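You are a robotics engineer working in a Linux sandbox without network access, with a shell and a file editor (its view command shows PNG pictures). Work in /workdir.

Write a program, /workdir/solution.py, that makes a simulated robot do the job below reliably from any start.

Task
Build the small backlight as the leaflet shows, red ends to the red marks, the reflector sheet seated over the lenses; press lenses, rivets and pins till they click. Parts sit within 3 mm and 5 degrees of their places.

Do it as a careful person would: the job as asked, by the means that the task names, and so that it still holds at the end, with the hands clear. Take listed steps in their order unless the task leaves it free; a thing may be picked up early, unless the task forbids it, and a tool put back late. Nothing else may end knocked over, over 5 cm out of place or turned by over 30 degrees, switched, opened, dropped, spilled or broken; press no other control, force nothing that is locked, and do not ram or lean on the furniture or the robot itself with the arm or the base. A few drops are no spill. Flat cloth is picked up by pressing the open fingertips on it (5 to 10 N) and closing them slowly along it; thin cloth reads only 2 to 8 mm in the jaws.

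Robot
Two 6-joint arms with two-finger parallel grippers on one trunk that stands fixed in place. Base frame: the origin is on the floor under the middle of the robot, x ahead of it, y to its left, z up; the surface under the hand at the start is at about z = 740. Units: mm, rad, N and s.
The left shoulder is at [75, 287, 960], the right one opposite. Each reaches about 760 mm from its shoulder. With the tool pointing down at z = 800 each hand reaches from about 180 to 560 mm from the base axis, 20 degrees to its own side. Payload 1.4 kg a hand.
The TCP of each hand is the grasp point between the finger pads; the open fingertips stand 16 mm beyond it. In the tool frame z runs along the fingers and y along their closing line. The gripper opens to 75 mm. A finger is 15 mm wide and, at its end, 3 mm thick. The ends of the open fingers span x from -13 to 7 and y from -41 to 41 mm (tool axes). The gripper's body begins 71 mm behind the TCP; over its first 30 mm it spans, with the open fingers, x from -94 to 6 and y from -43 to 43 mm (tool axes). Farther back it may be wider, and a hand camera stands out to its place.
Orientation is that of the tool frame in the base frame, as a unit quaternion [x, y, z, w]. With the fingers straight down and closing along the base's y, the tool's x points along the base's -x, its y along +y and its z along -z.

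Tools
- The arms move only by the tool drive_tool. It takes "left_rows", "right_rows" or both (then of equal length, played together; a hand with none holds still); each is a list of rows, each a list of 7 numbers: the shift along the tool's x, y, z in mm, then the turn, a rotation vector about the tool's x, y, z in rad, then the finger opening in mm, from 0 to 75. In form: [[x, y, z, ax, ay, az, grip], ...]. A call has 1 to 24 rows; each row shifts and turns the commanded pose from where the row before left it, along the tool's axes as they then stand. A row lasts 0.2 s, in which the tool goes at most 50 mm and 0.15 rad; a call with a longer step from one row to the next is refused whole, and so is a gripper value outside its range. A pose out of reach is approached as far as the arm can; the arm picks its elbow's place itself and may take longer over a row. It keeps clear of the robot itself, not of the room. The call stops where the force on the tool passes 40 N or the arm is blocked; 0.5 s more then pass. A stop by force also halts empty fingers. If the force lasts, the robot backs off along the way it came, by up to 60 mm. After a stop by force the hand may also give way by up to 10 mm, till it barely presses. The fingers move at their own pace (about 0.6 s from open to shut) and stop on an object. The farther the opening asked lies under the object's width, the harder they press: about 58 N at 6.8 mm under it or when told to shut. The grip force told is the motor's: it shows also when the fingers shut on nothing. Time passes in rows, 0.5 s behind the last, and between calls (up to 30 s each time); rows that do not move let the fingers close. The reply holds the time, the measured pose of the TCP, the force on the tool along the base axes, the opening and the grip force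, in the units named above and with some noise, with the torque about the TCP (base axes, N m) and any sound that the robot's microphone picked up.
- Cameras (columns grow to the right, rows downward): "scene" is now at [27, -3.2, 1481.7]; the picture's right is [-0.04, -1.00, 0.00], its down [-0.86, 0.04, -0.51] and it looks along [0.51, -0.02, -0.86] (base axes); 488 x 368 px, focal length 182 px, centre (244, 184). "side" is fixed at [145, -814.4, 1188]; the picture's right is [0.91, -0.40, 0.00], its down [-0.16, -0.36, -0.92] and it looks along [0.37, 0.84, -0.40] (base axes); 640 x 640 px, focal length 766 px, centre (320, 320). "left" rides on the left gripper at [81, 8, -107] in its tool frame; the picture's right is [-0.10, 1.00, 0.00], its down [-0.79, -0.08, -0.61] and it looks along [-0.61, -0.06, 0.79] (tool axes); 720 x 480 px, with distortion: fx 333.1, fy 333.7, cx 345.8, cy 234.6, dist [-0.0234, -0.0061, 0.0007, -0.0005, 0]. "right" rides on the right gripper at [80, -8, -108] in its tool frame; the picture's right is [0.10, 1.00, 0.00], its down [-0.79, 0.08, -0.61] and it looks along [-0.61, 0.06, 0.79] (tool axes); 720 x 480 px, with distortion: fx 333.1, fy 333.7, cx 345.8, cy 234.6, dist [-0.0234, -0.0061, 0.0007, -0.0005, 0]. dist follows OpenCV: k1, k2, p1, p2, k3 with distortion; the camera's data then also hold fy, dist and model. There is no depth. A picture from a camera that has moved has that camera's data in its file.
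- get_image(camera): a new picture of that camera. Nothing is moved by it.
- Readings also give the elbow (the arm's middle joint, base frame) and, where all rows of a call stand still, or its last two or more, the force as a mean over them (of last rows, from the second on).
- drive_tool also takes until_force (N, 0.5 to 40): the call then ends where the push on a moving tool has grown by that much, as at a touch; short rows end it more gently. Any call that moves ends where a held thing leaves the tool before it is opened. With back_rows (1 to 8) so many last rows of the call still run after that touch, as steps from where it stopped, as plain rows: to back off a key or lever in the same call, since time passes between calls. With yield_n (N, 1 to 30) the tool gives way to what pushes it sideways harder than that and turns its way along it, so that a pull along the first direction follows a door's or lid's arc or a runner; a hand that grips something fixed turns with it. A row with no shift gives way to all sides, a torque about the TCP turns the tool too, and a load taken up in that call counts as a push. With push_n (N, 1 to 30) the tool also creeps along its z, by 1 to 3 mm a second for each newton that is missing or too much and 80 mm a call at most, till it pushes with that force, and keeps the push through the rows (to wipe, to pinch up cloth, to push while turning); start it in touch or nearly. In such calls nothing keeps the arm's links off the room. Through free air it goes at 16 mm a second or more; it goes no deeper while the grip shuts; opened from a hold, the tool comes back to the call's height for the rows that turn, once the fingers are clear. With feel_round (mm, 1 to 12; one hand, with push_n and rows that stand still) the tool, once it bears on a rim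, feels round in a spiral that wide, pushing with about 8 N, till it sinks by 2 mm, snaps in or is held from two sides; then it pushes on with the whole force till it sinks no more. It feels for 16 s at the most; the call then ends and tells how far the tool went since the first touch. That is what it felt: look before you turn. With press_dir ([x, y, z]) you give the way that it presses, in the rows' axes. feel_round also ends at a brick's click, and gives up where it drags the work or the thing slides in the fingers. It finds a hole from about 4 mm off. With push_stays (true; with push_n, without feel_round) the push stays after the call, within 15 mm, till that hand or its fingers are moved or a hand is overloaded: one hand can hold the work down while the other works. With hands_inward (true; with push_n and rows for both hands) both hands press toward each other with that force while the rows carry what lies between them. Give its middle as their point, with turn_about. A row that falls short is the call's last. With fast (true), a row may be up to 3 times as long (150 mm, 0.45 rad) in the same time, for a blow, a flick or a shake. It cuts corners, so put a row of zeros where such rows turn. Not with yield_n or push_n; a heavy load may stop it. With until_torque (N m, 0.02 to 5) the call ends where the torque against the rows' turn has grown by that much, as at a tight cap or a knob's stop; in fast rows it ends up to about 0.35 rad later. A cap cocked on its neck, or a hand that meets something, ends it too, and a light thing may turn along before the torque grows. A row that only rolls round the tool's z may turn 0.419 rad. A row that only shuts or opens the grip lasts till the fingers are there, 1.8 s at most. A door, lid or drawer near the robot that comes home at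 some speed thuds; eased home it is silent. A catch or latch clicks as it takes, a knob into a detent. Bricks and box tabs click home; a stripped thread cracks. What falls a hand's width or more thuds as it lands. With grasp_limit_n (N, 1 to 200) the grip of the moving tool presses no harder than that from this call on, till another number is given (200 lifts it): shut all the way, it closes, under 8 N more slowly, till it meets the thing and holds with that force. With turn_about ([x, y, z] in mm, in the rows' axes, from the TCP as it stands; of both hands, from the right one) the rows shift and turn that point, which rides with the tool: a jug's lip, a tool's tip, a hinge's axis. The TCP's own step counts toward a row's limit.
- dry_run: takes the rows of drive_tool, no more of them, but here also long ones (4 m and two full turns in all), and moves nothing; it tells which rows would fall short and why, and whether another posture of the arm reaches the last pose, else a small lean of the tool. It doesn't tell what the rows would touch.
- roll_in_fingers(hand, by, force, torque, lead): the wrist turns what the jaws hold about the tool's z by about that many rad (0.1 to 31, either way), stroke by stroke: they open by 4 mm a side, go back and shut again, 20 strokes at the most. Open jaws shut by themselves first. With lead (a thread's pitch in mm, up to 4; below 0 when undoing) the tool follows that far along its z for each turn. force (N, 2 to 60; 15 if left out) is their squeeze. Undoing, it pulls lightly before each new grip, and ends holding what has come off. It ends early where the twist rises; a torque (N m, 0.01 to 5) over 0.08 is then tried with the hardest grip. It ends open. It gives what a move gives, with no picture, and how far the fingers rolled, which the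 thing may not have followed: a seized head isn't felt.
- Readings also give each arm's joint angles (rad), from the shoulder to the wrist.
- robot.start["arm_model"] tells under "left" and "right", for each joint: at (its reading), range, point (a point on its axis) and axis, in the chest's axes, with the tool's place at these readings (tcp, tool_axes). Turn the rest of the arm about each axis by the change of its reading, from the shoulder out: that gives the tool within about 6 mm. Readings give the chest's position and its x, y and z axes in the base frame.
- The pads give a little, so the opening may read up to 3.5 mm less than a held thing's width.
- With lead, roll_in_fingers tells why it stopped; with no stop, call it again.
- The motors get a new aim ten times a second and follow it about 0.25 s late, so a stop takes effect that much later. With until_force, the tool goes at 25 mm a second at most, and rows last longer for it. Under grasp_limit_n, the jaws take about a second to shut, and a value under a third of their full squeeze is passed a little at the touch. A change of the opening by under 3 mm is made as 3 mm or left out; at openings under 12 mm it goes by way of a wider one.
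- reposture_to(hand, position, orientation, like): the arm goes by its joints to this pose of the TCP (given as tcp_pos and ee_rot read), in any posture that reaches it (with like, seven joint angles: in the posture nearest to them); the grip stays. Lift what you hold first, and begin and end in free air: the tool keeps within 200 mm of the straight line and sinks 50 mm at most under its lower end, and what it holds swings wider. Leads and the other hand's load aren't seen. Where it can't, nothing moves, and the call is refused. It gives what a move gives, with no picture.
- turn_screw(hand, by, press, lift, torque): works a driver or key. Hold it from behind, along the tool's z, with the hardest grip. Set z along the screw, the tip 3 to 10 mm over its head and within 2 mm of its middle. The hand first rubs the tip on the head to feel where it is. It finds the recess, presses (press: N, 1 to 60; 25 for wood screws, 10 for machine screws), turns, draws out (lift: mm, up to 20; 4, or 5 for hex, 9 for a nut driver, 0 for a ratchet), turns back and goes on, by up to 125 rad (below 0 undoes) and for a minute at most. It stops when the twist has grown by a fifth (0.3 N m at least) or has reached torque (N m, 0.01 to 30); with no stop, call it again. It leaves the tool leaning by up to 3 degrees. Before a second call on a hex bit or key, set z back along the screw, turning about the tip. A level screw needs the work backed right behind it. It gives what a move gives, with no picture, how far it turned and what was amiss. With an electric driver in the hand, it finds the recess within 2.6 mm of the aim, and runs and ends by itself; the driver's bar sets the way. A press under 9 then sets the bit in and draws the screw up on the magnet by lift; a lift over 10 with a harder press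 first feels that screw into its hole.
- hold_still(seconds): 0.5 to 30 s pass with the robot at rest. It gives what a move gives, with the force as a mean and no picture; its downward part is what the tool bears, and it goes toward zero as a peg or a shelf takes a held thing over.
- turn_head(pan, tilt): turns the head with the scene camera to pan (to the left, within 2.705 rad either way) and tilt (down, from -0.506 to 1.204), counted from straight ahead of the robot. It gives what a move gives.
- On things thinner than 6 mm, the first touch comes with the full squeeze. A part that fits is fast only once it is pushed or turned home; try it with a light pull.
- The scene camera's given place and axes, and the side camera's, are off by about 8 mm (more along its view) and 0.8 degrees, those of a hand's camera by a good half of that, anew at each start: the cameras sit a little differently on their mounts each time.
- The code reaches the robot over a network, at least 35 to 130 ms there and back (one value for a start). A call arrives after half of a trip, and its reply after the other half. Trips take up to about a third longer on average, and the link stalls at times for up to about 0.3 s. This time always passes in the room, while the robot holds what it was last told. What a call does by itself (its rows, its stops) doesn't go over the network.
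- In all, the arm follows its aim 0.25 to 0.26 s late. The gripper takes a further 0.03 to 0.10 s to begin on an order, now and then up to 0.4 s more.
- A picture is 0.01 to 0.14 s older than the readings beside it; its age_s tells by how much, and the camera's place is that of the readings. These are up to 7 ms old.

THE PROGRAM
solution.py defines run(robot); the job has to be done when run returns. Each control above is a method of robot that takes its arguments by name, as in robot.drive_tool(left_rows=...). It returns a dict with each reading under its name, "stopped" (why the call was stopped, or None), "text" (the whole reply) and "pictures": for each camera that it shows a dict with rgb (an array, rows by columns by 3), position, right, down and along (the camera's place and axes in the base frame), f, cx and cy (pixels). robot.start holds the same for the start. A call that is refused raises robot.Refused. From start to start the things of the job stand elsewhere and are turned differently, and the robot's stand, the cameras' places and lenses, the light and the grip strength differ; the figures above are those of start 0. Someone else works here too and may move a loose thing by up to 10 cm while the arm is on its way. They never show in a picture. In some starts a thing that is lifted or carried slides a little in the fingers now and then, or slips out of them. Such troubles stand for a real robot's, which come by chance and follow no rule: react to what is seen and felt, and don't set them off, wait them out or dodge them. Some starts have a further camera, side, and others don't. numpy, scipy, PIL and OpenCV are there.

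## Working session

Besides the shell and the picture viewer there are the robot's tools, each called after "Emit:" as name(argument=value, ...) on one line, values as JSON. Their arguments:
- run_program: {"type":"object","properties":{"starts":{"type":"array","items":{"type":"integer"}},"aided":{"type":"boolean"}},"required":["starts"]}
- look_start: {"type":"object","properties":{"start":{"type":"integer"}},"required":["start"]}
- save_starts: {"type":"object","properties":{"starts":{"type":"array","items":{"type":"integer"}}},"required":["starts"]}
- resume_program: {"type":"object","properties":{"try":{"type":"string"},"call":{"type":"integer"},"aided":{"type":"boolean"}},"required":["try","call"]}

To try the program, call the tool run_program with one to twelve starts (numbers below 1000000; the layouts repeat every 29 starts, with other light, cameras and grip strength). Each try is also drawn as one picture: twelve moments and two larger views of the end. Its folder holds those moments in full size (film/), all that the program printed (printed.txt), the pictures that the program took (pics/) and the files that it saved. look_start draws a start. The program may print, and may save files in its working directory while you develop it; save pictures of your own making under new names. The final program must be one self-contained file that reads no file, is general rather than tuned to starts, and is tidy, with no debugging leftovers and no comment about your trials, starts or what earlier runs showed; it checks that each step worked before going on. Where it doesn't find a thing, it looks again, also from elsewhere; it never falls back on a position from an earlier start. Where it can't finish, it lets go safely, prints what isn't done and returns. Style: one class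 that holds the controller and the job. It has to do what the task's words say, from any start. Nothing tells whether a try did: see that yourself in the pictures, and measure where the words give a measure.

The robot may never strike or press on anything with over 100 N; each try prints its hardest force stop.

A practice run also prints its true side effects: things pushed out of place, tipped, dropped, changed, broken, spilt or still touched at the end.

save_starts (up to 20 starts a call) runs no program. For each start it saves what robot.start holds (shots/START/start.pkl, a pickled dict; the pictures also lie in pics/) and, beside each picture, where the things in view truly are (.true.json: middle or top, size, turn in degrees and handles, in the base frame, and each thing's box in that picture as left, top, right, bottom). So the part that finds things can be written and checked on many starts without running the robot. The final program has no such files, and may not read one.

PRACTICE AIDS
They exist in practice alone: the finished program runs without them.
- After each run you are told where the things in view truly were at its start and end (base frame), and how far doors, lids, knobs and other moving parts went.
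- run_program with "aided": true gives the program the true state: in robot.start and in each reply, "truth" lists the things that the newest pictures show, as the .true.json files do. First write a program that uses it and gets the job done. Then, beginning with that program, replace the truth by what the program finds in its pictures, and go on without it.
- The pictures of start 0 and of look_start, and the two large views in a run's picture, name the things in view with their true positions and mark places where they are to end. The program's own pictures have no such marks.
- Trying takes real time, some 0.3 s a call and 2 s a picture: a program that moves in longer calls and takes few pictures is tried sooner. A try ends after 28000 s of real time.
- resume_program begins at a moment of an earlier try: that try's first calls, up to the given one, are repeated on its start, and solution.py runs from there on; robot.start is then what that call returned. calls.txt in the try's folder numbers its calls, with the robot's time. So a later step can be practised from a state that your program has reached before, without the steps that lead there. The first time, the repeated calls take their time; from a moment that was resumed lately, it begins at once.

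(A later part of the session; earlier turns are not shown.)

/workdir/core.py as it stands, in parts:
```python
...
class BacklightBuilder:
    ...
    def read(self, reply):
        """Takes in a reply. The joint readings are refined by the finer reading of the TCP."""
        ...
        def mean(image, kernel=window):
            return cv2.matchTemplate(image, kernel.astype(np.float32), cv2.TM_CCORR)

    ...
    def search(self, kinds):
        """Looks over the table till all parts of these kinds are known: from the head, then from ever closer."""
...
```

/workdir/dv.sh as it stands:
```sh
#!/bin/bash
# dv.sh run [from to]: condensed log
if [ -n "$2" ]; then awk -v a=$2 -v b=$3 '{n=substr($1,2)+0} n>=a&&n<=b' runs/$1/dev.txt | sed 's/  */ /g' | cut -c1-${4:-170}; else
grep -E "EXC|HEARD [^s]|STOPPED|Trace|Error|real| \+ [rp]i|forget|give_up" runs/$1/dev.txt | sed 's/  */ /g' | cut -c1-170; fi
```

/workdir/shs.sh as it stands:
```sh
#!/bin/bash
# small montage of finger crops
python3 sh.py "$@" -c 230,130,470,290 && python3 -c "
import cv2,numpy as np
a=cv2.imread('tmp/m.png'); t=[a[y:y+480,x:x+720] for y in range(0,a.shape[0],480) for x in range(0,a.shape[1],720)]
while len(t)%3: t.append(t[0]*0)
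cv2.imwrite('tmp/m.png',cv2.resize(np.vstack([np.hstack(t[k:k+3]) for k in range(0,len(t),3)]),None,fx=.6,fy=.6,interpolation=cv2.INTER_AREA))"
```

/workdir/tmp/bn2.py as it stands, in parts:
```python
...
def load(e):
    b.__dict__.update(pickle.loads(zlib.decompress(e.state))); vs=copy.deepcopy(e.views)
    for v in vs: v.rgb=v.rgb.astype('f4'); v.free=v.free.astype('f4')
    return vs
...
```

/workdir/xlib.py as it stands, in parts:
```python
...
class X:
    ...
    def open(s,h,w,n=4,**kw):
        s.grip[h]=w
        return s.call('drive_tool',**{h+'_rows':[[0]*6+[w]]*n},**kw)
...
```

View /workdir/tmp/m.png

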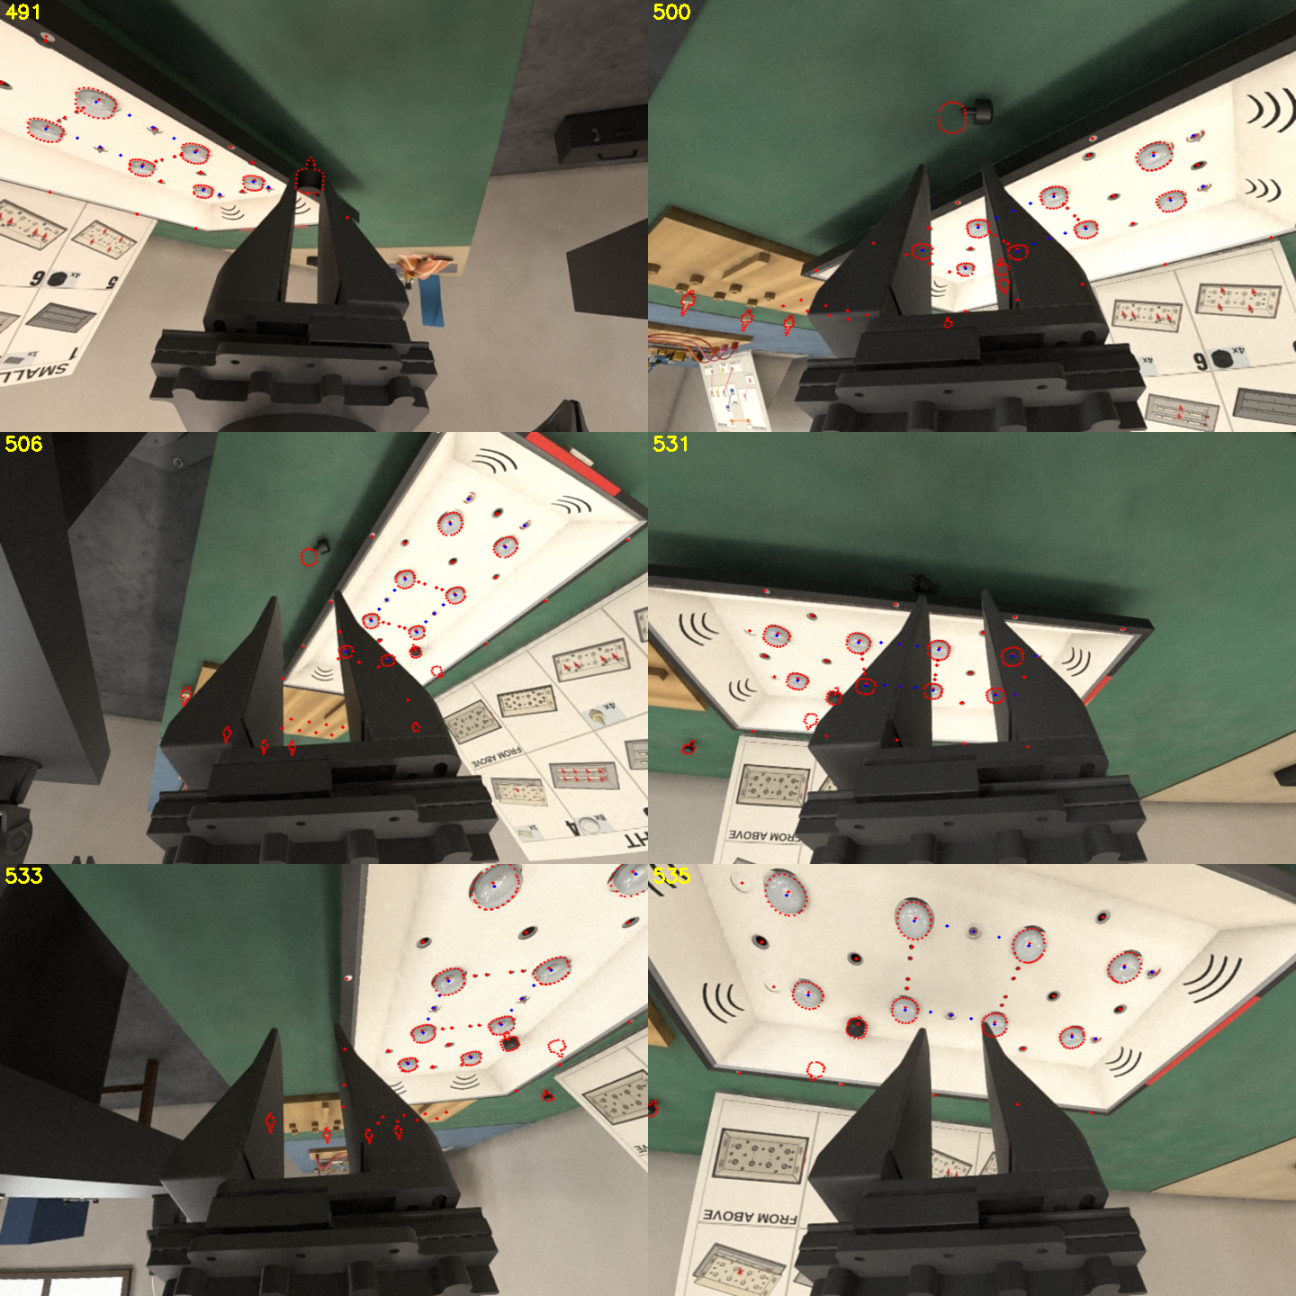

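```bash
cd /workdir && cat > tmp/a46.py <<'E'
import glob,re,numpy as np
num=lambda s:np.array([float(x) for x in s.split()])
rel=[];mv=[]
for f in sorted(glob.glob('runs/0[2-9]*/dev.txt')):
    if int(f[5:8])<25: continue
    L=open(f,errors='ignore').read().split('\n'); load=None; pend=None; pk=None
    for k,l in enumerate(L):
        m=re.search(r'load w +([\d.]+) \[(.*?)\]',l)
        if m: load=num(m[2]); w=float(m[1])
        m=re.search(r'deliver (\w+) (\w+)#(\d+).*t(\d+) cost.*lean(-?\d+)',l)
        if m: kind=m[2]; id_=m[3]; lean=m[5]
        m=re.search(r'let_go \w+ \[(.*?)\] (None|board)',l)
        if m and kind in('rivet','pin') and abs(num(m[1])[2]-747)>1:
            F=[re.search(r'miss \[(.*?)\] F \[(.*?)\]',x) for x in L[k-2:k]]
            pend=(f[5:17],k,kind,m[2],lean,w,load.round(1).tolist(),[num(x[1]).tolist() for x in F if x],[round(num(x[2])[2]) for x in F if x])
        m=re.search(r"look \w+ \('(\w+)', (\w+)\)",l)
        if m and pend and m[1]==pend[2]: rel.append((*pend,m[2])); pend=None
for r in rel:
    if r[3]=='None': print(*r)
print(len([r for r in rel if r[3]=='board']),[r[:3] for r in rel if r[3]=='board' and r[-1]=='False'])
E
python3 tmp/a46.py | sed 's/_start/ /; s/None//' | cut -c1-150
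```

```text
025 109 668 rivet  40 12.4 [-1.3, 0.0, -0.8, 0.1, 2.2, 0.0] [[0.2, -0.3, 1.1], [0.8, 0.1, 2.1]] [1, 1] True
025 109 772 pin  13 12.4 [-0.3, 0.2, 0.4, -0.2, 0.5, 0.0] [[-0.0, 0.6, -0.3], [0.5, 0.1, 1.0]] [1, 1] True
025 109 824 pin  55 13.8 [0.5, -0.2, 0.8, 5.6, -0.3, -18.3] [[-0.2, 0.2, 0.1], [0.2, -0.2, 0.1]] [1, 1] True
025 158 737 rivet  12 12.5 [0.0, 0.0, 0.0, 0.0, 0.0, 0.0] [[-0.2, -0.0, 0.8], [0.1, -0.1, 1.0]] [1, 0] False
025 94/ 610 rivet  58 14.1 [-0.5, -0.2, 1.2, -1.1, 0.0, -0.4] [[-0.2, -0.3, 0.7], [-0.7, 0.1, -0.4]] [1, 2] True
026 120 117 pin  57 12.3 [1.1, -0.6, 1.0, 10.9, 0.6, -30.7] [[-0.7, 0.2, 0.3], [0.8, -0.7, -0.3]] [2, 1] True
026 120 167 rivet  65 13.2 [0.6, -0.4, 1.2, -7.5, -1.4, 9.9] [[-0.1, 0.5, 0.2], [-0.3, 0.8, 0.6]] [2, -1] True
026 187 135 pin  58 13.9 [-1.6, -0.6, -0.5, 6.4, 0.7, -20.6] [[0.1, 0.3, 0.3], [-0.0, 0.1, 0.8]] [1, 2] True
027 125 543 rivet  35 12.5 [-0.2, -0.3, -0.5, -0.2, -2.2, 0.1] [[-0.7, -0.3, -0.2], [-0.5, -0.5, 0.5]] [1, 2] True
027 125 621 rivet  128 12.5 [-0.5, 0.1, 0.2, 0.6, -0.7, -0.7] [[-1.2, -0.1, 1.2], [0.3, 0.2, 0.8]] [0, 0] True
027 125 639 rivet  40 12.5 [-1.4, 0.1, -1.0, -0.3, 0.4, -0.2] [[0.1, -1.4, 0.9], [-0.2, -1.1, 2.5]] [0, 2] True
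027 131 584 rivet  11 12.5 [-0.9, 0.0, -0.5, 0.1, -2.2, -0.0] [[-0.9, -0.8, -0.3], [-0.8, -0.6, 0.7]] [1, 2] True
027 156 542 rivet  55 13.3 [-3.2, -0.3, -1.2, 1.4, -0.7, -3.4] [[-0.7, 1.0, 0.3], [-0.0, 0.5, 0.9]] [2, 4] True
027 156 590 rivet  130 12.4 [-0.3, 0.0, 0.3, -0.0, -0.9, 0.1] [[0.3, -0.3, -0.3], [0.2, -0.6, 0.9]] [0, 4] True
027 156 659 rivet  133 12.4 [-0.1, -0.0, 0.3, 0.0, -1.1, -0.1] [[-0.4, -0.8, 0.8], [0.5, -1.1, 2.3]] [2, 6] True
032 169 608 rivet  126 12.4 [0.0, 0.1, 0.6, -0.1, 4.2, 0.1] [[0.5, -0.1, 0.4], [0.6, -0.0, 0.8]] [1, 3] True
032 173 600 rivet  42 12.2 [0.2, 0.0, 0.2, -0.2, 0.5, -0.1] [[-0.0, 1.0, -0.3], [-0.5, -0.7, 1.4]] [1, 1] True
032 173 740 pin  64 12.2 [4.3, -1.0, 3.2, 17.6, -1.0, -47.2] [[-0.1, -1.9, -0.7], [0.2, 1.2, 1.4]] [2, 2] True
033 198 737 rivet  1 13.1 [-0.6, -0.0, -0.4, -0.6, -6.1, 0.2] [[1.4, -0.9, 0.1], [0.3, -0.5, 0.9]] [1, 1] False
033 198 768 rivet  128 12.3 [-0.2, 0.1, 0.3, -0.1, -1.2, 0.1] [[-0.1, -0.2, -0.1], [0.2, -0.3, 0.8]] [1, 2] True
033 198 932 rivet  23 12.2 [0.3, 0.2, 0.5, 0.6, -4.8, 0.1] [[0.4, -0.5, 1.3], [0.8, 0.4, 2.0]] [1, 3] True
035 227 768 rivet  128 12.4 [-0.7, -0.1, 0.1, 0.0, -0.5, -0.0] [[-0.4, -1.0, -0.3], [-0.7, 0.4, 0.6]] [1, 0] True
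035 235 797 rivet  130 12.5 [-0.4, 0.0, -0.4, 0.0, -0.1, -0.0] [[0.1, 0.0, -0.1], [0.2, 0.3, 1.1]] [1, 3] True
035 235 816 rivet  60 12.5 [0.1, -0.2, -0.1, 0.3, -1.9, -0.6] [[0.1, -0.3, -0.1], [0.3, -0.6, 1.1]] [2, 3] False
035 235 860 rivet  125 12.5 [-1.1, -0.1, -0.1, 0.0, 1.0, -0.0] [[0.3, 0.4, 0.4], [0.5, 0.3, 1.5]] [1, 3] True
035 235 879 rivet  37 12.5 [-0.9, -0.0, -0.6, 0.1, 0.4, 0.1] [[0.5, -1.0, 1.2], [0.5, -0.1, 1.3]] [1, 1] True
036 234 676 rivet  42 12.3 [-0.9, -0.1, -0.5, 0.3, 0.2, 0.3] [[0.5, -0.3, 0.0], [1.1, 0.6, 0.1]] [1, 1] True
036 234 735 rivet  57 14.1 [-0.1, -0.2, 1.0, -0.3, -0.4, 1.6] [[0.6, 0.5, 1.5], [0.1, -0.2, 0.1]] [1, 1] True
036 242 519 rivet  20 13.9 [0.8, -0.2, 0.4, 0.2, -0.1, 0.2] [[0.7, -0.7, 1.1], [-0.1, 0.8, -1.2]] [1, 0] True
036 242 595 rivet  125 12.4 [-0.4, -0.1, 0.2, 0.1, 0.8, -0.1] [[0.0, -0.7, 0.0], [-0.0, 0.9, 1.9]] [2, 4] True
036 242 614 rivet  36 12.4 [-3.6, -0.0, -2.4, 0.1, 0.6, 0.0] [[0.7, -0.2, 0.8], [1.3, 0.7, 2.5]] [2, 3] True
036 242 913 pin  38 12.4 [-0.1, -0.2, -0.1, 0.4, 2.4, 0.3] [[0.3, 1.1, -0.8], [0.9, 0.9, 1.0]] [1, 2] True
036 249 565 rivet  11 12.6 [-1.0, -0.0, -0.4, -0.1, -1.4, 0.0] [[-0.2, -0.7, 0.1], [-0.4, 0.5, 1.1]] [1, 4] True
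036 249 749 pin  49 12.3 [0.2, 0.0, -2.1, 0.1, 3.3, -0.1] [[0.2, 0.7, 0.6], [1.0, 0.3, 1.7]] [1, 2] True
036 253 585 rivet  39 12.2 [0.8, -1.1, -0.7, 0.1, -0.7, 0.3] [[-0.0, 0.2, 1.1], [0.4, 0.7, 1.1]] [1, 3] True
036 253 631 rivet  58 14.1 [-1.2, -0.4, 0.8, -2.9, -0.9, 1.7] [[-0.6, -0.3, -0.4], [-0.3, 0.2, 0.1]] [1, 2] True
036 255 605 rivet  43 12.6 [-0.5, 0.1, -0.4, -0.5, -2.0, 0.5] [[-0.1, -0.3, 0.2], [0.9, 1.0, 0.8]] [1, 1] True
036 257 560 rivet  31 12.2 [-0.3, -0.0, -0.4, -0.1, -2.6, 0.1] [[-0.0, -0.3, -0.4], [1.8, 1.2, 1.3]] [1, 3] False
036 257 602 rivet  37 12.5 [-0.5, -0.0, -0.7, -0.0, -2.3, 0.0] [[1.0, 0.0, 0.3], [0.8, 0.3, 0.7]] [2, 2] True
036 257 652 rivet  41 12.2 [-0.9, 0.0, -0.5, -0.0, 1.3, -0.0] [[0.5, -1.3, -0.2], [0.2, -0.5, 1.6]] [-1, 4] True
037 245 24 pin  59 4.3 [3.1, 0.1, 2.1, 0.6, 1.4, -0.9] [[-0.4, 0.5, 0.8], [0.0, -0.3, 0.2]] [1, 2] True
038 245 22 pin  61 2.3 [2.2, -0.3, 1.8, 0.4, 3.4, -1.0] [[-0.3, 0.1, 1.5], [0.4, -0.5, -0.2]] [2, 3] True
039 236 30 rivet  66 14.3 [1.1, -0.3, 1.3, -6.5, -0.6, 8.7] [[-0.2, -0.2, 0.6], [-0.7, 0.3, 1.1]] [2, 2] True
040 245 22 pin  61 2.9 [2.1, 0.3, 0.8, -2.4, 3.1, 4.5] [[-0.6, -0.2, 0.2], [0.3, -0.0, 0.4]] [2, 0] True
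041 236 37 rivet  63 14.5 [0.9, -0.6, 1.4, -2.7, -1.0, 6.1] [[-0.9, -0.8, 1.1], [-0.2, 0.7, 3.3]] [2, 1] True
041 236 65 pin  62 3.1 [1.0, 0.1, 0.3, -1.6, 4.0, 3.0] [[-0.2, -0.2, 0.7], [-0.2, 0.5, 1.5]] [2, 1] True
043 245 22 pin  62 2.0 [2.3, 0.1, 1.5, -0.3, 3.9, 0.7] [[-0.3, -0.0, 0.2], [0.0, 1.0, 0.8]] [2, -1] True
043 245 50 pin  63 1.4 [2.6, -0.2, 1.8, 0.7, 0.4, -1.6] [[-0.4, -0.4, -0.2], [-0.3, 0.6, 0.7]] [1, 3] True
044 33/ 90 pin  60 4.6 [-1.8, 0.0, -0.6, -2.0, 4.4, 4.0] [[0.4, 0.0, -0.0], [0.1, -0.3, 0.1]] [2, 0] True
044 54/ 102 rivet  63 14.3 [-1.3, -0.3, 1.3, -2.9, -1.2, 1.0] [[0.1, -0.1, -0.8], [0.5, 0.5, 0.9]] [0, 3] True
044 71/ 226 pin  60 12.2 [0.2, 0.1, 0.2, -0.1, -1.4, 0.1] [[-0.2, -0.2, 0.7], [0.6, 0.3, 0.5]] [1, 2] True
044 83/ 95 rivet  62 14.3 [-1.1, -0.5, 0.7, -1.3, -1.0, 0.5] [[-0.1, 0.1, 0.0], [-0.1, -0.5, 0.5]] [1, 4] True
045 261 556 rivet  38 12.2 [-1.6, -0.2, -1.4, 0.3, -4.5, -0.3] [[0.0, -0.2, 0.4], [0.6, -0.5, 0.9]] [1, 3] False
045 264 732 pin  54 3.4 [-0.8, -0.2, 0.3, 2.5, -2.3, -3.7] [[0.1, 0.1, -0.3], [0.1, 1.2, 0.6]] [2, 1] True
045 267 535 rivet  15 12.5 [-0.5, 0.0, -0.2, 0.0, -1.7, 0.0] [[0.7, 0.4, -0.1], [-0.1, -0.3, 0.5]] [1, 3] True
045 267 623 rivet  124 12.2 [-0.5, 0.0, 0.1, 0.1, 1.1, -0.1] [[0.4, -0.1, 0.1], [0.6, -1.2, 1.6]] [2, 4] True
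045 267 647 rivet  40 12.2 [-1.1, 0.0, -0.8, -0.2, 2.6, -0.1] [[0.2, -0.5, 0.7], [0.4, -1.5, 1.7]] [1, 1] True
045 267 749 pin  12 12.2 [0.1, 0.2, -0.4, 0.7, 0.7, -0.1] [[0.2, 0.3, 0.5], [0.1, 0.2, 0.8]] [1, 5] True
045 267 796 pin  41 12.5 [-0.0, -0.0, 0.8, 0.2, 2.2, -0.2] [[-0.1, -0.4, 0.8], [0.1, 0.8, 0.2]] [1, 0] True
045 269 590 rivet  22 12.2 [0.0, -0.1, -0.1, 0.0, -2.6, -0.0] [[0.0, 0.6, 0.4], [-0.0, 0.7, 1.2]] [1, 4] True
045 273 666 pin  12 12.4 [0.3, -0.0, -0.8, 0.8, -1.6, -0.2] [[0.4, 0.1, 0.5], [0.3, -0.0, 0.7]] [1, 3] True
045 273 730 pin  12 12.2 [-0.3, 0.0, -0.6, 0.0, 0.7, 0.0] [[0.3, 0.3, 0.4], [0.1, 0.2, 0.5]] [1, 2] True
045 274 672 pin  57 2.2 [2.5, -0.2, 2.4, 1.2, 0.8, -1.9] [[0.5, -0.2, 0.6], [0.5, 0.2, 0.4]] [2, 3] True
045 274 729 pin  60 2.5 [1.3, 0.6, 0.4, -1.9, 4.0, 4.1] [[0.4, -0.2, -1.1], [-0.1, -0.7, 0.2]] [2, 1] True
045 276 528 rivet  15 12.4 [-0.1, -0.1, 0.1, 0.8, -1.7, -0.2] [[0.1, -0.4, 0.1], [0.1, 0.0, 0.6]] [1, 0] True
045 276 720 pin  37 12.3 [0.5, -0.1, 0.3, 0.3, 3.7, 0.2] [[0.8, -0.6, 0.2], [0.3, -0.5, 1.7]] [1, 2] True
045 276 787 pin  38 12.3 [0.8, -0.1, 0.4, 0.2, 3.8, 0.1] [[-0.4, 0.7, 0.5], [0.0, 1.1, 1.7]] [1, 3] True
045 276 838 pin  38 12.3 [-0.6, 0.0, -0.4, -0.0, 0.9, -0.0] [[0.1, -0.2, -0.3], [0.7, 0.2, 0.9]] [0, 3] True
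045 279 598 rivet  15 12.4 [-0.2, 0.1, -0.4, -1.3, -1.2, 0.4] [[-0.3, -1.0, -0.0], [0.6, -0.2, 1.0]] [0, 3] True
045 285 623 rivet  127 12.5 [-0.4, 0.1, 0.5, 0.1, 4.4, -0.1] [[-0.3, 0.4, 0.9], [-0.4, 0.3, 0.6]] [0, 4] True
24 []
```

```bash
cd /workdir && cat > tmp/a47.py <<'E'
import glob,re,numpy as np
num=lambda s:np.array([float(x) for x in s.split()])
rows=[]
for f in sorted(glob.glob('runs/0[2-9]*/dev.txt')):
    if int(f[5:8]) not in (25,27,32,36,45): continue
    L=open(f,errors='ignore').read().split('\n'); cur=None
    for k,l in enumerate(L):
        m=re.search(r'pick (\w+) (\w+)#(\d+).*t(\d+) cost.*lean(-?\d+)',l)
        if m: cur=dict(run=f[5:17],kind=m[2],lean=int(m[5]),loads=[],press=0,n=0,t=int(m[4]),k=k); rows.append(cur)
        m=re.search(r'load w +([\d.]+) \[(.*?)\]',l)
        if m and cur and not cur['press']: cur['loads'].append(num(m[2]))
        if 'press_home' in l and cur: cur['press']=1
        if ' mv ' in l and cur and cur['press']==1: cur['n']+=1
        if 'let_go' in l and cur and cur['press']: cur['press']=2
for r in rows:
    if r['loads'] and r['kind'] in('strip','rivet','pin') and abs(r['lean'])<52 and np.abs(r['loads'][-1][:3]).max()>2.3: print(r['run'],r['kind'],r['lean'],[x[[0,2,4]].round(1).tolist() for x in r['loads']],r['n'])
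for kind in('rivet','pin'):
    R=[r for r in rows if r['kind']==kind and r['press'] and r['t']<10 and r['loads']]
    X=np.array([[*r['loads'][-1][[0,2,4]],r['lean'],r['n']>11] for r in R])
    print(kind,len(X),X.mean(0).round(2),X.std(0).round(2)); print(X[X[:,4]>0].round(1).tolist())
    print(' |tilt|>2.5:',(np.abs(X[:,2])>2.5).sum(),X[np.abs(X[:,2])>2.5,4].mean())
E
python3 tmp/a47.py; cat src/35_parts.py
```

```text
025_start158 pin 48 [[-2.5, -1.1, -0.2], [-2.6, -1.0, 0.1]] 21
032_start162 strip 35 [[0.0, 0.0, 0.0], [-2.6, -1.9, -0.2]] 37
036_start242 rivet 38 [[-3.6, -2.4, 1.5], [-3.6, -2.4, 0.6]] 0
036_start253 rivet 40 [[-2.5, -1.5, -1.4], [-2.6, -1.5, -2.1]] 8
045_start269 pin 24 [[-2.4, -1.5, 0.7], [-2.9, -0.8, 0.1]] 8
045_start279 rivet 48 [[-3.2, -2.1, -2.4], [-3.1, -1.6, -0.9]] 64
rivet 111 [-0.46 -0.21 -1.66 27.28  0.1 ] [ 0.56  0.36  0.54 11.63  0.3 ]
[[-0.5, -0.4, -1.6, 40.0, 1.0], [-0.8, -0.5, -1.9, 48.0, 1.0], [-0.1, 0.1, -1.6, 16.0, 1.0], [-0.4, 0.2, -1.4, 44.0, 1.0], [-0.2, 0.1, -0.1, 8.0, 1.0], [-0.3, -0.1, -1.8, 32.0, 1.0], [-0.3, 0.2, -1.1, 44.0, 1.0], [-1.0, 0.4, 0.1, 52.0, 1.0], [-3.1, -1.6, -0.9, 48.0, 1.0], [-0.8, -0.4, -1.0, 36.0, 1.0], [0.3, 0.0, -1.4, 24.0, 1.0]]
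 |tilt|>2.5: 3 0.0
pin 93 [-0.65  0.22  1.54 29.81  0.12] [ 0.56  0.41  0.74 11.97  0.32]
[[-2.6, -1.0, 0.1, 48.0, 1.0], [-0.7, 0.2, 0.8, 32.0, 1.0], [-0.7, -0.8, 2.5, 44.0, 1.0], [-1.0, 0.1, 1.8, 24.0, 1.0], [-0.8, 0.3, 1.8, 20.0, 1.0], [-0.6, -0.3, 0.3, 40.0, 1.0], [-0.3, 0.6, 3.5, 8.0, 1.0], [-0.4, 0.5, 2.1, 16.0, 1.0], [-0.2, 0.3, 1.2, 28.0, 1.0], [0.0, 0.7, 2.0, 16.0, 1.0], [-0.8, 0.3, 3.7, 20.0, 1.0]]
 |tilt|>2.5: 10 0.2
    # ------------------------------------------------- seeing the round parts

    def outline(self, view, kind, pose):
        """Points along a round part's outline in this view (in its axes), and its outward normals there."""
        angles = np.arange(28) * 2 * np.pi / 28
        rings = np.array([np.c_[r * np.cos(angles), r * np.sin(angles), z + 0 * angles] for r, z in PROFILES[kind]])
        pixels = self.project(view, apply(pose, rings))
        pieces = []
        for k in range(len(rings) - 1):
            solid, flat = np.vstack(rings[k:k + 2]), np.vstack(pixels[k:k + 2])
            hull = cv2.convexHull(flat.astype(np.float32), returnPoints=False)[:, 0]
            hull = np.r_[hull, hull[0]]
            sides = np.diff(flat[hull], axis=0)
            normals = sides[:, ::-1] * [1, -1] / np.maximum(length(sides), 1e-6)[:, None]
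            way = np.r_[0, np.cumsum(length(sides))]
            stops = np.arange(0.5, way[-1], max(1.0, np.ptp(pixels, axis=(0, 1)).sum() / 45))
            pieces.append(Record(points=np.array([np.interp(stops, way, c) for c in solid[hull].T]).T,
                                 normals=normals[np.searchsorted(way, stops) - 1],
                                 walls=normals, limits=(normals * flat[hull[:-1]]).sum(1)))
        points = np.vstack([piece.points for piece in pieces])
        flat = self.project(view, apply(pose, points))
        shown = np.all([(flat @ piece.walls.T - piece.limits).max(1) > -0.15 for piece in pieces], 0)
        shown &= ~np.any(np.tril((length(flat[:, None] - flat) < 0.7) & shown, -1), 1)
        return points[shown], np.vstack([piece.normals for piece in pieces])[shown]

    @staticmethod
    def edge_tensor(view, kind):
        """For each pixel, how clear an edge it lies on, as a vector at twice the edge's angle."""
        if kind not in view.edges:
            shade = cv2.GaussianBlur(np.log(view.rgb + 25), (0, 0), 0.9)
            shade = np.dstack([shade, np.diff(shade) * np.float32([3, SHOWING[kind].tint])])
            across, down = (cv2.Sobel(shade, -1, *order, scale=1 / 8) for order in ((1, 0), (0, 1)))
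            tensor = np.dstack([(across * across - down * down).sum(2), 2 * (across * down).sum(2)])
            size = length(tensor) + 1e-9
            view.edges[kind] = tensor * (view.free * np.tanh(np.sqrt(size) / SHOWING[kind].edge) / size)[..., None]
        return view.edges[kind]

    def search_outline(self, view, kind, pose, reach):
        """The shift in the picture (up to `reach` pixels) at which the outline fits best, and how well (0 to 1)."""
        points, normals = self.outline(view, kind, pose)
        pixels = self.project(view, apply(pose, points))
        span = np.arange(-int(reach), int(reach) + 1)
        shifts = np.stack(np.meshgrid(span, span), -1).reshape(-1, 2)
        doubled = np.c_[normals[:, 0] ** 2 - normals[:, 1] ** 2, 2 * normals.prod(1)]
        moved = shifts[:, None] + pixels
        shown = np.maximum(self.sample(view.free, moved).sum(1), 0.7 * len(points))
        merit = (self.sample(self.edge_tensor(view, kind), moved) * doubled).sum((1, 2)) / shown
        return shifts[merit.argmax()], merit.max()

    def fit_outline(self, view, kind, pose, reach):
        """The points of an outline that lie on edges near its expected place, and their share of it."""
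        points, normals = self.outline(view, kind, pose)
        aside, merit = self.search_outline(view, kind, pose, reach)
        pixels = self.project(view, apply(pose, points)) + aside
        shade = np.dstack([np.sqrt(view.rgb + 4), 2 * SHOWING[kind].tint * np.diff(np.log(view.rgb[..., 1:] + 60))])
        for tolerance in (1.0, 0.5):
            offsets, steps = self.steps_across(shade, pixels, normals, 2)
            gaps, strength = self.nearest_peaks(offsets, length(steps))
            found = pixels + gaps[:, None] * normals
            shown = np.minimum(self.sample(view.free, pixels + normals), self.sample(view.free, pixels - normals)) > 0.9
            weights = shown * np.minimum(strength / 0.5, 1) ** 2 / (1 + (gaps / tolerance) ** 2)
            swirl = (pixels - pixels.mean(0))[:, ::-1] * [0.04, -0.04]
            rows = np.c_[normals, (normals * swirl).sum(1), np.ones(len(normals))]
            step = np.linalg.solve(rows.T * weights @ rows + np.diag([0.1, 0.1, 0.3, 2]), rows.T * weights @ gaps)
            pixels = pixels + step[:2] + step[2] * swirl
        fitting = shown & (strength > 0.15) & (np.abs(gaps - rows @ step) < 0.8)
        return Record(points=points[fitting], pixels=found[fitting], normals=normals[fitting], merit=merit,
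                      share=fitting.sum() / max(shown.sum(), 0.4 * len(shown)))

    def slants(self, view, thing):
        """The poses of a round part as it may be turned about the line of sight."""
        pose, index = self.pose_of(thing), thing.index[3:]
        sight = (self.local_pose(thing) @ inverse(pose))[:3, :3] @ (pose - view.camera)[:3, 3]
        sight /= length(sight)
        way = self.covariance[np.ix_(index, index)] @ sight
        count = int(60 * np.sqrt(abs(way @ sight))) if thing.hand or not self.is_upright(thing) else 0
        for angle in np.arange(-count, count + 1) * 0.045:
            state = self.state.copy()
            state[index] += angle * way / (way @ sight + 1e-12)
            yield self.pose_of(thing, state)

    def track_outline(self, view, thing):
        """Looks for a round part where it is expected and learns from it; tells whether it is there."""
        reach = np.clip(4 * np.sqrt(np.diag(self.forecast(view, thing, [MIDDLE[thing.kind] * UP])[1]).max()), 5, 30)
        pose = max(self.slants(view, thing), key=lambda pose: self.search_outline(view, thing.kind, pose, reach)[1])
        fit = self.fit_outline(view, thing.kind, pose, reach)
        there = fit.share > 0.5 and fit.share * fit.merit > SHOWING[thing.kind].fit
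        if there:
            self.absorb(view, thing, fit.points, fit.pixels, 0.2 * np.sqrt(len(fit.points)), fit.normals)
        return there
```

```bash
cd /workdir; ./dv.sh 045_start279 425 805 130 | grep -av " mv \|look " | head -90; ./dv.sh 045_start274 474 482 150
```

```text
[426 693s] load w 0.0 [0. 0. 0. 0. 0. 0.]
[428 695s] load w 0.0 [0. 0. 0. 0. 0. 0.]
[433 701s] let_go left [ 0. 0. 11.] pan#9[481.1 143.8 740. ]y-88t0
[434 702s] grip (6,) 6.0 [393.4 219.2 778.6]
[436 705s] check_seat sheet#10[481.1 143.8 751. ]y-88t0
[436 705s] inspect sheet#10[481.1 143.8 751. ]y-88t0
[438 709s] EXC RuntimeError('the sheet is not in its seat')
[438 709s] withdraw
[438 709s] take_stock
[440 714s] fit_one sheet
[440 714s] pick right sheet#10[484.4 140.2 759.6]y-89t0 cost3.9 lean52 -> (0.0, 0.0, 11.0)
[452 734s] grip (0, 25) 0.0 [397.2 97.2 775.4]
[453 735s] deliver right sheet#10[481.8 137.7 791.6]y-89t1 cost0.9 lean52 -> (0.0, 0.0, 11.0)
[455 737s] load w 0.0 [-0.46 -1.31 -0.51 2.15 0.11 -0.69] sheet#10:9/0.18/d4.9
[457 739s] load w 0.0 [-0.38 -1.32 -0.78 2.12 0.12 -0.74] sheet#10:10/0.12/d0.3
[460 742s] let_go right [ 0. 0. 11.] pan#9[481. 143.9 740. ]y-88t0
[461 743s] grip (6,) 6.0 [396.5 100.7 776.5]
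[463 746s] check_seat sheet#10[481. 143.9 751. ]y-88t0
[463 746s] inspect sheet#10[481. 143.9 751. ]y-88t0
[467 757s] fit_one rivet
[467 757s] pick left rivet#25[337.8 -73.1 740. ]y-1t0 cost0.5 lean24 -> (70.0, 59.0, 3.5)
[480 774s] grip (0, 50) 12.2 [338. -74.2 754.2]
[481 775s] deliver left rivet#25[336.9 -73.2 779.8]y-1t1 cost0.2 lean24 -> (70.0, 59.0, 3.5)
[483 778s] load w 12.2 [-0.01 0.13 0.01 -0.24 -1.48 0.12] rivet#25:42/0.60/d0.4
[485 780s] load w 12.2 [-0.08 0.11 0.1 -0.42 -2.17 0.2 ] rivet#25:42/0.50/d0.3
[485 780s] press_home left 
[494 792s] HEARD snap
[496 794s] let_go left [70. 59. 3.5] pan#9[481. 143.9 740. ]y-89t0
[497 794s] grip (23,) 23.2 [541.7 74.9 755.4]
[498 796s] fit_one rivet
[498 796s] pick right rivet#24[ 466.2 -334.6 740. ]y3t0 cost10.7 lean16 -> [343. 69. 740.]
[506 814s] grip (0, 50) 12.4 [ 467.6 -335.1 752.3]
[508 815s] load w 12.4 [-0.13 0.22 -0.34 -0.56 -0.57 0.18] rivet#24:36/0.31/d0.5
[508 815s] deliver right rivet#24[ 466. -336.2 777.5]y2t1 cost10.5 lean15 -> [343. 69. 740.]
[510 824s] load w 12.4 [-0.2 0.14 -0.36 -1.31 -1.22 0.39] rivet#24:35/0.29/d0.2
[513 828s] let_go right [343. 69. 740.] None
[514 830s] grip (23,) 23.2 [344.2 69.2 751.1]
[515 831s] pick left rivet#24[343. 69. 740.]y60t0 cost0.3 lean16 -> (-70.0, 59.0, 3.5)
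[523 847s] grip (0, 50) 12.2 [345.7 66.7 753.3]
[524 849s] deliver left rivet#24[344.7 69.1 778.7]y60t0 cost0.1 lean16 -> (-70.0, 59.0, 3.5)
[526 851s] load w 12.2 [-0.16 -0.04 -0.1 0.05 -0.63 -0.02] rivet#24:40/0.56/d0.3
[528 854s] load w 12.2 [-0.17 -0.02 -0.1 0.04 -0.99 -0.03] rivet#24:40/0.49/d0.1
[528 854s] press_home left 
[536 864s] HEARD snap
[538 865s] let_go left [-70. 59. 3.5] pan#9[480.6 144.1 740. ]y-89t0
[539 866s] grip (23,) 23.2 [540.3 216.5 754.8]
[540 868s] fit_one rivet
[540 868s] pick right rivet#23[ 400.6 -384.8 740. ]y-0t0 cost0.5 lean20 -> (70.0, -59.0, 3.5)
[548 882s] grip (0, 50) 12.4 [ 403.3 -386.6 752.8]
[549 883s] deliver right rivet#23[ 399.3 -385. 778.5]y-0t0 cost0.3 lean20 -> (70.0, -59.0, 3.5)
[551 887s] load w 12.4 [-0.29 0.07 -0.26 -0.36 -0.63 0.15] rivet#23:39/0.62/d0.5
[553 889s] load w 12.4 [-0.42 0.04 -0.23 -0.66 -1.92 0.24] rivet#23:41/0.54/d0.4
[553 889s] press_home right 
[560 899s] HEARD snap
[562 900s] let_go right [ 70. -59. 3.5] pan#9[480.4 144. 740. ]y-89t0
[563 900s] grip (23,) 23.2 [426. 74.5 754.4]
[564 902s] fit_one rivet
[564 902s] pick right rivet#22[ 730.4 -180.8 740. ]y1t0 cost14.8 lean48 -> (-70.0, -59.0, 3.5)
[574 921s] grip (0, 50) 12.2 [ 736.8 -178.8 756.6]
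[575 923s] deliver right rivet#22[ 732.8 -181.2 776.2]y-0t0 cost0.7 lean48 -> (-70.0, -59.0, 3.5)
[578 930s] load w 12.2 [-3.15 -0. -2.12 -0.26 -2.36 0.28] rivet#22:40/0.53/d3.8
[580 933s] load w 12.2 [-3.13 -0.13 -1.59 -0.44 -0.91 0.42] rivet#22:50/0.74/d0.3
[580 933s] press_home right 
[594 948s] load w 12.2 [-3.35 -0.2 -1.11 -0.41 0.2 0.37] rivet#22:44/0.76/d0.2
[615 972s] load w 12.2 [-3.6 -0.26 -1.33 -0.26 0.9 0.16] rivet#22:37/0.59/d0.5
[619 979s] HEARD snap
[620 980s] HEARD pop
[634 995s] load w 12.2 [-3.76 -0.19 -0.25 -0.08 2.97 0.03] rivet#22:50/0.84/d0.5
[642 1005s] deliver right rivet#22[415.8 215.3 780.2]y62t1 cost11.8 lean51 -> [105. -75. 3.]
[644 1015s] load w 12.2 [-4.33 -0.12 0.69 0.1 3.77 -0.11] rivet#22:44/0.61/d0.8
[646 1018s] load w 12.2 [-4.67 -0.03 1.75 0.24 5.02 -0.19] rivet#22:53/0.76/d0.7
[650 1023s] let_go right [105. -75. 3.] board#11[ 455. -205.9 740. ]y-0t0
[651 1024s] grip (23,) 23.2 [ 560.7 -281.1 759. ]
[652 1025s] pick right rivet#22[ 559.8 -281.2 743. ]y-10t0 cost8.1 lean40 -> (-70.0, -59.0, 3.5)
[658 1033s] grip (0, 50) 12.4 [ 563.7 -281.8 757.3]
[659 1034s] deliver right rivet#22[ 558.9 -282. 780.2]y-10t0 cost1.5 lean40 -> (-70.0, -59.0, 3.5)
[661 1039s] load w 12.4 [-0.07 0.02 -0.14 -0.06 -1.8 0.06] rivet#22:49/0.39/d0.4
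[663 1041s] load w 12.4 [ 0.06 -0.01 -0.06 -0.1 -1.79 0.1 ] rivet#22:63/0.54/d0.1
[663 1041s] press_home right 
[670 1050s] HEARD snap
[672 1051s] let_go right [-70. -59. 3.5] pan#9[479.7 145.2 740. ]y-89t0
[673 1052s] grip (23,) 23.5 [421.6 217. 755.2]
[674 1054s] count_seated
[680 1068s] fit_one pin
[680 1068s] pick left pin#26[299.4 -8. 740. ]y0t0 cost0.3 lean20 -> (125.0, 0.0, 3.5)
[689 1081s] grip (0, 50) 12.4 [300.7 -10.5 752.5]
[690 1082s] deliver left pin#26[298.5 -8.4 779.1]y0t0 cost0.1 lean20 -> (125.0, 0.0, 3.5)
[692 1085s] load w 12.4 [-0.76 0.05 -0.46 -0.34 0.69 0.14] pin#26:55/0.40/d0.8
[694 1087s] load w 12.4 [-0.96 -0.07 0.28 -0.25 1.31 0.11] pin#26:60/0.41/d0.7
[694 1087s] press_home left 
[474 786s] look right ('rivet', True) pin#26:60/0.23/d0.1 pin#27:82/0.32/d0.1 rivet#22:74/0.36/d0.2
[475 788s] mv [649.9 -63. 755.1] miss [-0.9 -0.4 -2.6] F [ 4.6 1.97 -1.15] w 27.7
[476 789s] mv [649.9 -63. 755.1] miss [ 0.2 0.2 -0.7] F [-2.39 -0.38 -0.41] w 27.7
[477 790s] grip (0, 50) 12.2 [649.9 -62.5 754.6]
[478 791s] mv [649.9 -62.5 794.6] miss [-0.3 -0.4 -0.9] F [ 2.76 0.79 -1.51] w 12.2
[478 791s] deliver right rivet#22[646.2 -64.3 779.3]y0t0 cost5.0 lean44 -> (70.0, 59.0, 3.5)
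[480 795s] look right ('pan', True) sheet#10:7/0.16/d1.8 pan#9:4/1.68/d0.3
[480 795s] load w 12.2 [-0.75 -0.26 -0.39 0.45 -1.58 -0.53] rivet#22:46/0.34/d1.1
[480 795s] EXC RuntimeError("out of the right arm's reach")
[480 795s] withdraw
[481 797s] take_stock
```

```bash
cd /workdir && ./dv.sh 045_start279 564 600 150; ./dv.sh 045_start279 612 621 150;  grep -a -B14 "load w *12.4 \[-3.6" runs/036_start242/dev.txt | head -15| tr -s ' ' | cut -c1-150; ./shs.sh 045_start279 568 578 580
```

```text
[564 902s] mv [425.6 74.9 789.4] miss [ 0.5 -0.9 -2.9] F [ 0.43 -0.4 -1.63] w 23.2
[564 902s] fit_one rivet
[564 902s] pick right rivet#22[ 730.4 -180.8 740. ]y1t0 cost14.8 lean48 -> (-70.0, -59.0, 3.5)
[567 913s] look right ('rivet', True) rivet#22:77/0.75/d3.7
[568 915s] mv [ 735.1 -179.6 759.2] miss [-1. -0.7 -0.8] F [-1. -0.14 1.07] w 26.2
[569 915s] look right ('rivet', True) pin#27:47/0.29/d2.0 rivet#22:60/0.59/d3.6
[570 917s] mv [ 735.3 -178.3 753.3] miss [ 1. -0.4 1. ] F [-7.2 -0.83 1.3 ] w 26.2
[571 918s] mv [ 735.3 -178.3 753.3] miss [ 1.1 -0.4 1. ] F [-5.09 -0.83 0.78] w 26.2
[572 919s] mv [ 735.3 -178.3 753.3] miss [-2.1 0.5 -4.5] F [ 6.53 0.67 -1.73] w 26.2
[573 920s] mv [ 735.3 -178.3 753.3] miss [-0.5 -0.3 -0.5] F [ 1.6 0.06 -1.09] w 26.2
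[574 921s] grip (0, 50) 12.2 [ 736.8 -178.8 756.6]
[575 923s] mv [ 736.8 -178.8 796.6] miss [ 0.1 -0. -1.9] F [-0.22 -0.08 -1.66] w 12.2
[575 923s] deliver right rivet#22[ 732.8 -181.2 776.2]y-0t0 cost0.7 lean48 -> (-70.0, -59.0, 3.5)
[578 930s] look right ('pan', True) sheet#10:5/0.35/d0.6 pan#9:4/0.57/d0.3
[578 930s] load w 12.2 [-3.15 -0. -2.12 -0.26 -2.36 0.28] rivet#22:40/0.53/d3.8
[579 933s] mv [419.5 216.5 772.2] miss [-0.7 -0.2 2.5] F [-1.19 -2.09 0.73] w 12.2
[580 933s] look right sheet#10:7/0.32/d2.6
[580 933s] load w 12.2 [-3.13 -0.13 -1.59 -0.44 -0.91 0.42] rivet#22:50/0.74/d0.3
[580 933s] press_home right 
[581 934s] mv [419.2 216.4 770.6] miss [-0.8 -1.8 -1.9] F [ 4.49 4.91 -1.6 ] w 12.2
[582 936s] mv [419.2 216.4 770.6] miss [1.4 1. 2.4] F [-3.8 -4.27 0.88] w 12.2
[583 937s] mv [419.2 216.4 770.6] miss [ 0.4 0.2 -0.2] F [1.25 1.48 0.72] w 12.2
[584 938s] mv [419.2 216.4 766.6] miss [-0.3 -0.7 -0.1] F [-0.34 -0.65 0.24] w 12.2
[585 939s] mv [419.2 216.4 766.6] miss [-0.4 0.3 0.5] F [-1.22 -1.5 0.83] w 12.2
[586 940s] mv [419.2 216.4 761.6] miss [0.6 1.6 3.9] F [3.4 2.4 3. ] w 12.2
[587 941s] mv [419.2 216.4 756.6] miss [-0.1 1.9 7.2] F [-4.3 -6.5 7.8] w 12.2
[588 942s] mv [419.2 216.4 756.6] miss [-1.4 1.1 4.3] F [-0.4 -6.1 18.6] w 12.2
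[589 943s] mv [419.2 216.4 756.6] miss [-2.4 1.2 3.2] F [-2.1 -9.2 18.7] w 12.2
[590 944s] mv [419.2 216.4 756.6] miss [-2.8 1.1 2. ] F [ -0.5 -10.5 25.7] w 12.2
[591 946s] mv [419.2 216.4 756.6] miss [-0.2 2.6 7.9] F [ 3.6 -0.5 6.5] w 12.2
[592 947s] mv [419.2 214.9 770.6] miss [-1. -0.5 -2.8] F [ 3.42 3.87 -1.6 ] w 12.2
[593 948s] mv [419.2 214.9 770.6] miss [-0.3 0.3 -0.5] F [-0.2 -0.26 -0.94] w 12.2
[594 948s] look right sheet#10:4/0.13/d2.0
[594 948s] load w 12.2 [-3.35 -0.2 -1.11 -0.41 0.2 0.37] rivet#22:44/0.76/d0.2
[595 950s] mv [419.1 214.7 766.7] miss [ 0.8 -1.2 -0.5] F [ 0. 0.27 -0.6 ] w 12.2
[596 951s] mv [419.1 214.7 766.7] miss [-0.4 -0.6 -0.6] F [ 3.86 4.33 -1.4 ] w 12.2
[597 952s] mv [419.1 214.7 766.7] miss [0.5 1.4 2.4] F [-1.31 -1.94 0.61] w 12.2
[598 953s] mv [419.1 214.7 761.7] miss [-0.3 0.9 2.1] F [-2.6 -2.4 2.4] w 12.2
[599 954s] mv [419.1 214.7 756.7] miss [-1.1 2.3 6.4] F [-4.1 -4.5 6.9] w 12.2
[600 955s] mv [419.1 214.7 756.7] miss [-2.5 2. 3.3] F [ 1.3 -3.8 16.2] w 12.2
[612 970s] mv [419.1 218. 756.7] miss [-0.3 1.4 6.2] F [ 2.2 -2.4 9.7] w 12.2
[613 971s] mv [418.9 214. 770.7] miss [ 0.1 1. -3.1] F [ 3.83 3.9 -1.44] w 12.2
[614 972s] mv [418.9 214. 770.7] miss [-0.3 -0.1 -0.5] F [ 0.86 1.06 -1.15] w 12.2
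[615 972s] look right sheet#10:3/0.13/d2.3
[615 972s] load w 12.2 [-3.6 -0.26 -1.33 -0.26 0.9 0.16] rivet#22:37/0.59/d0.5
[616 974s] mv [418.6 214.5 766.4] miss [ 0.1 -0.7 1.2] F [0.36 0.19 0.19] w 12.2
[617 975s] mv [418.6 214.5 766.4] miss [0.4 0.1 1. ] F [0.69 0.69 0.39] w 12.2
[618 976s] mv [418.6 214.5 761.4] miss [0.1 0.1 1.4] F [-3. -3.9 3.1] w 12.2
[619 978s] mv [418.6 214.5 761.4] miss [-0.3 -1.5 -5.6] F [-1.5 -3.6 5.5] w 12.2
[619 979s] HEARD snap
[620 979s] mv [418.6 214.5 761.4] miss [-1.9 -2.5 -9.9] F [-1.1 -6. 16.7] w 12.2
[620 980s] HEARD pop
[621 980s] mv [418.6 214.5 761.4] miss [ 0.7 -0.4 -0.9] F [ 5.1 4.7 -2.2] w 12.2Traceback (most recent call last):
  File "/workdir/sh.py", line 8, in <module>
    if R.L[i][1]['camera'] not in HANDS:
       ~~~~~~~~~^^^^^^^^^^
KeyError: 'camera'
```

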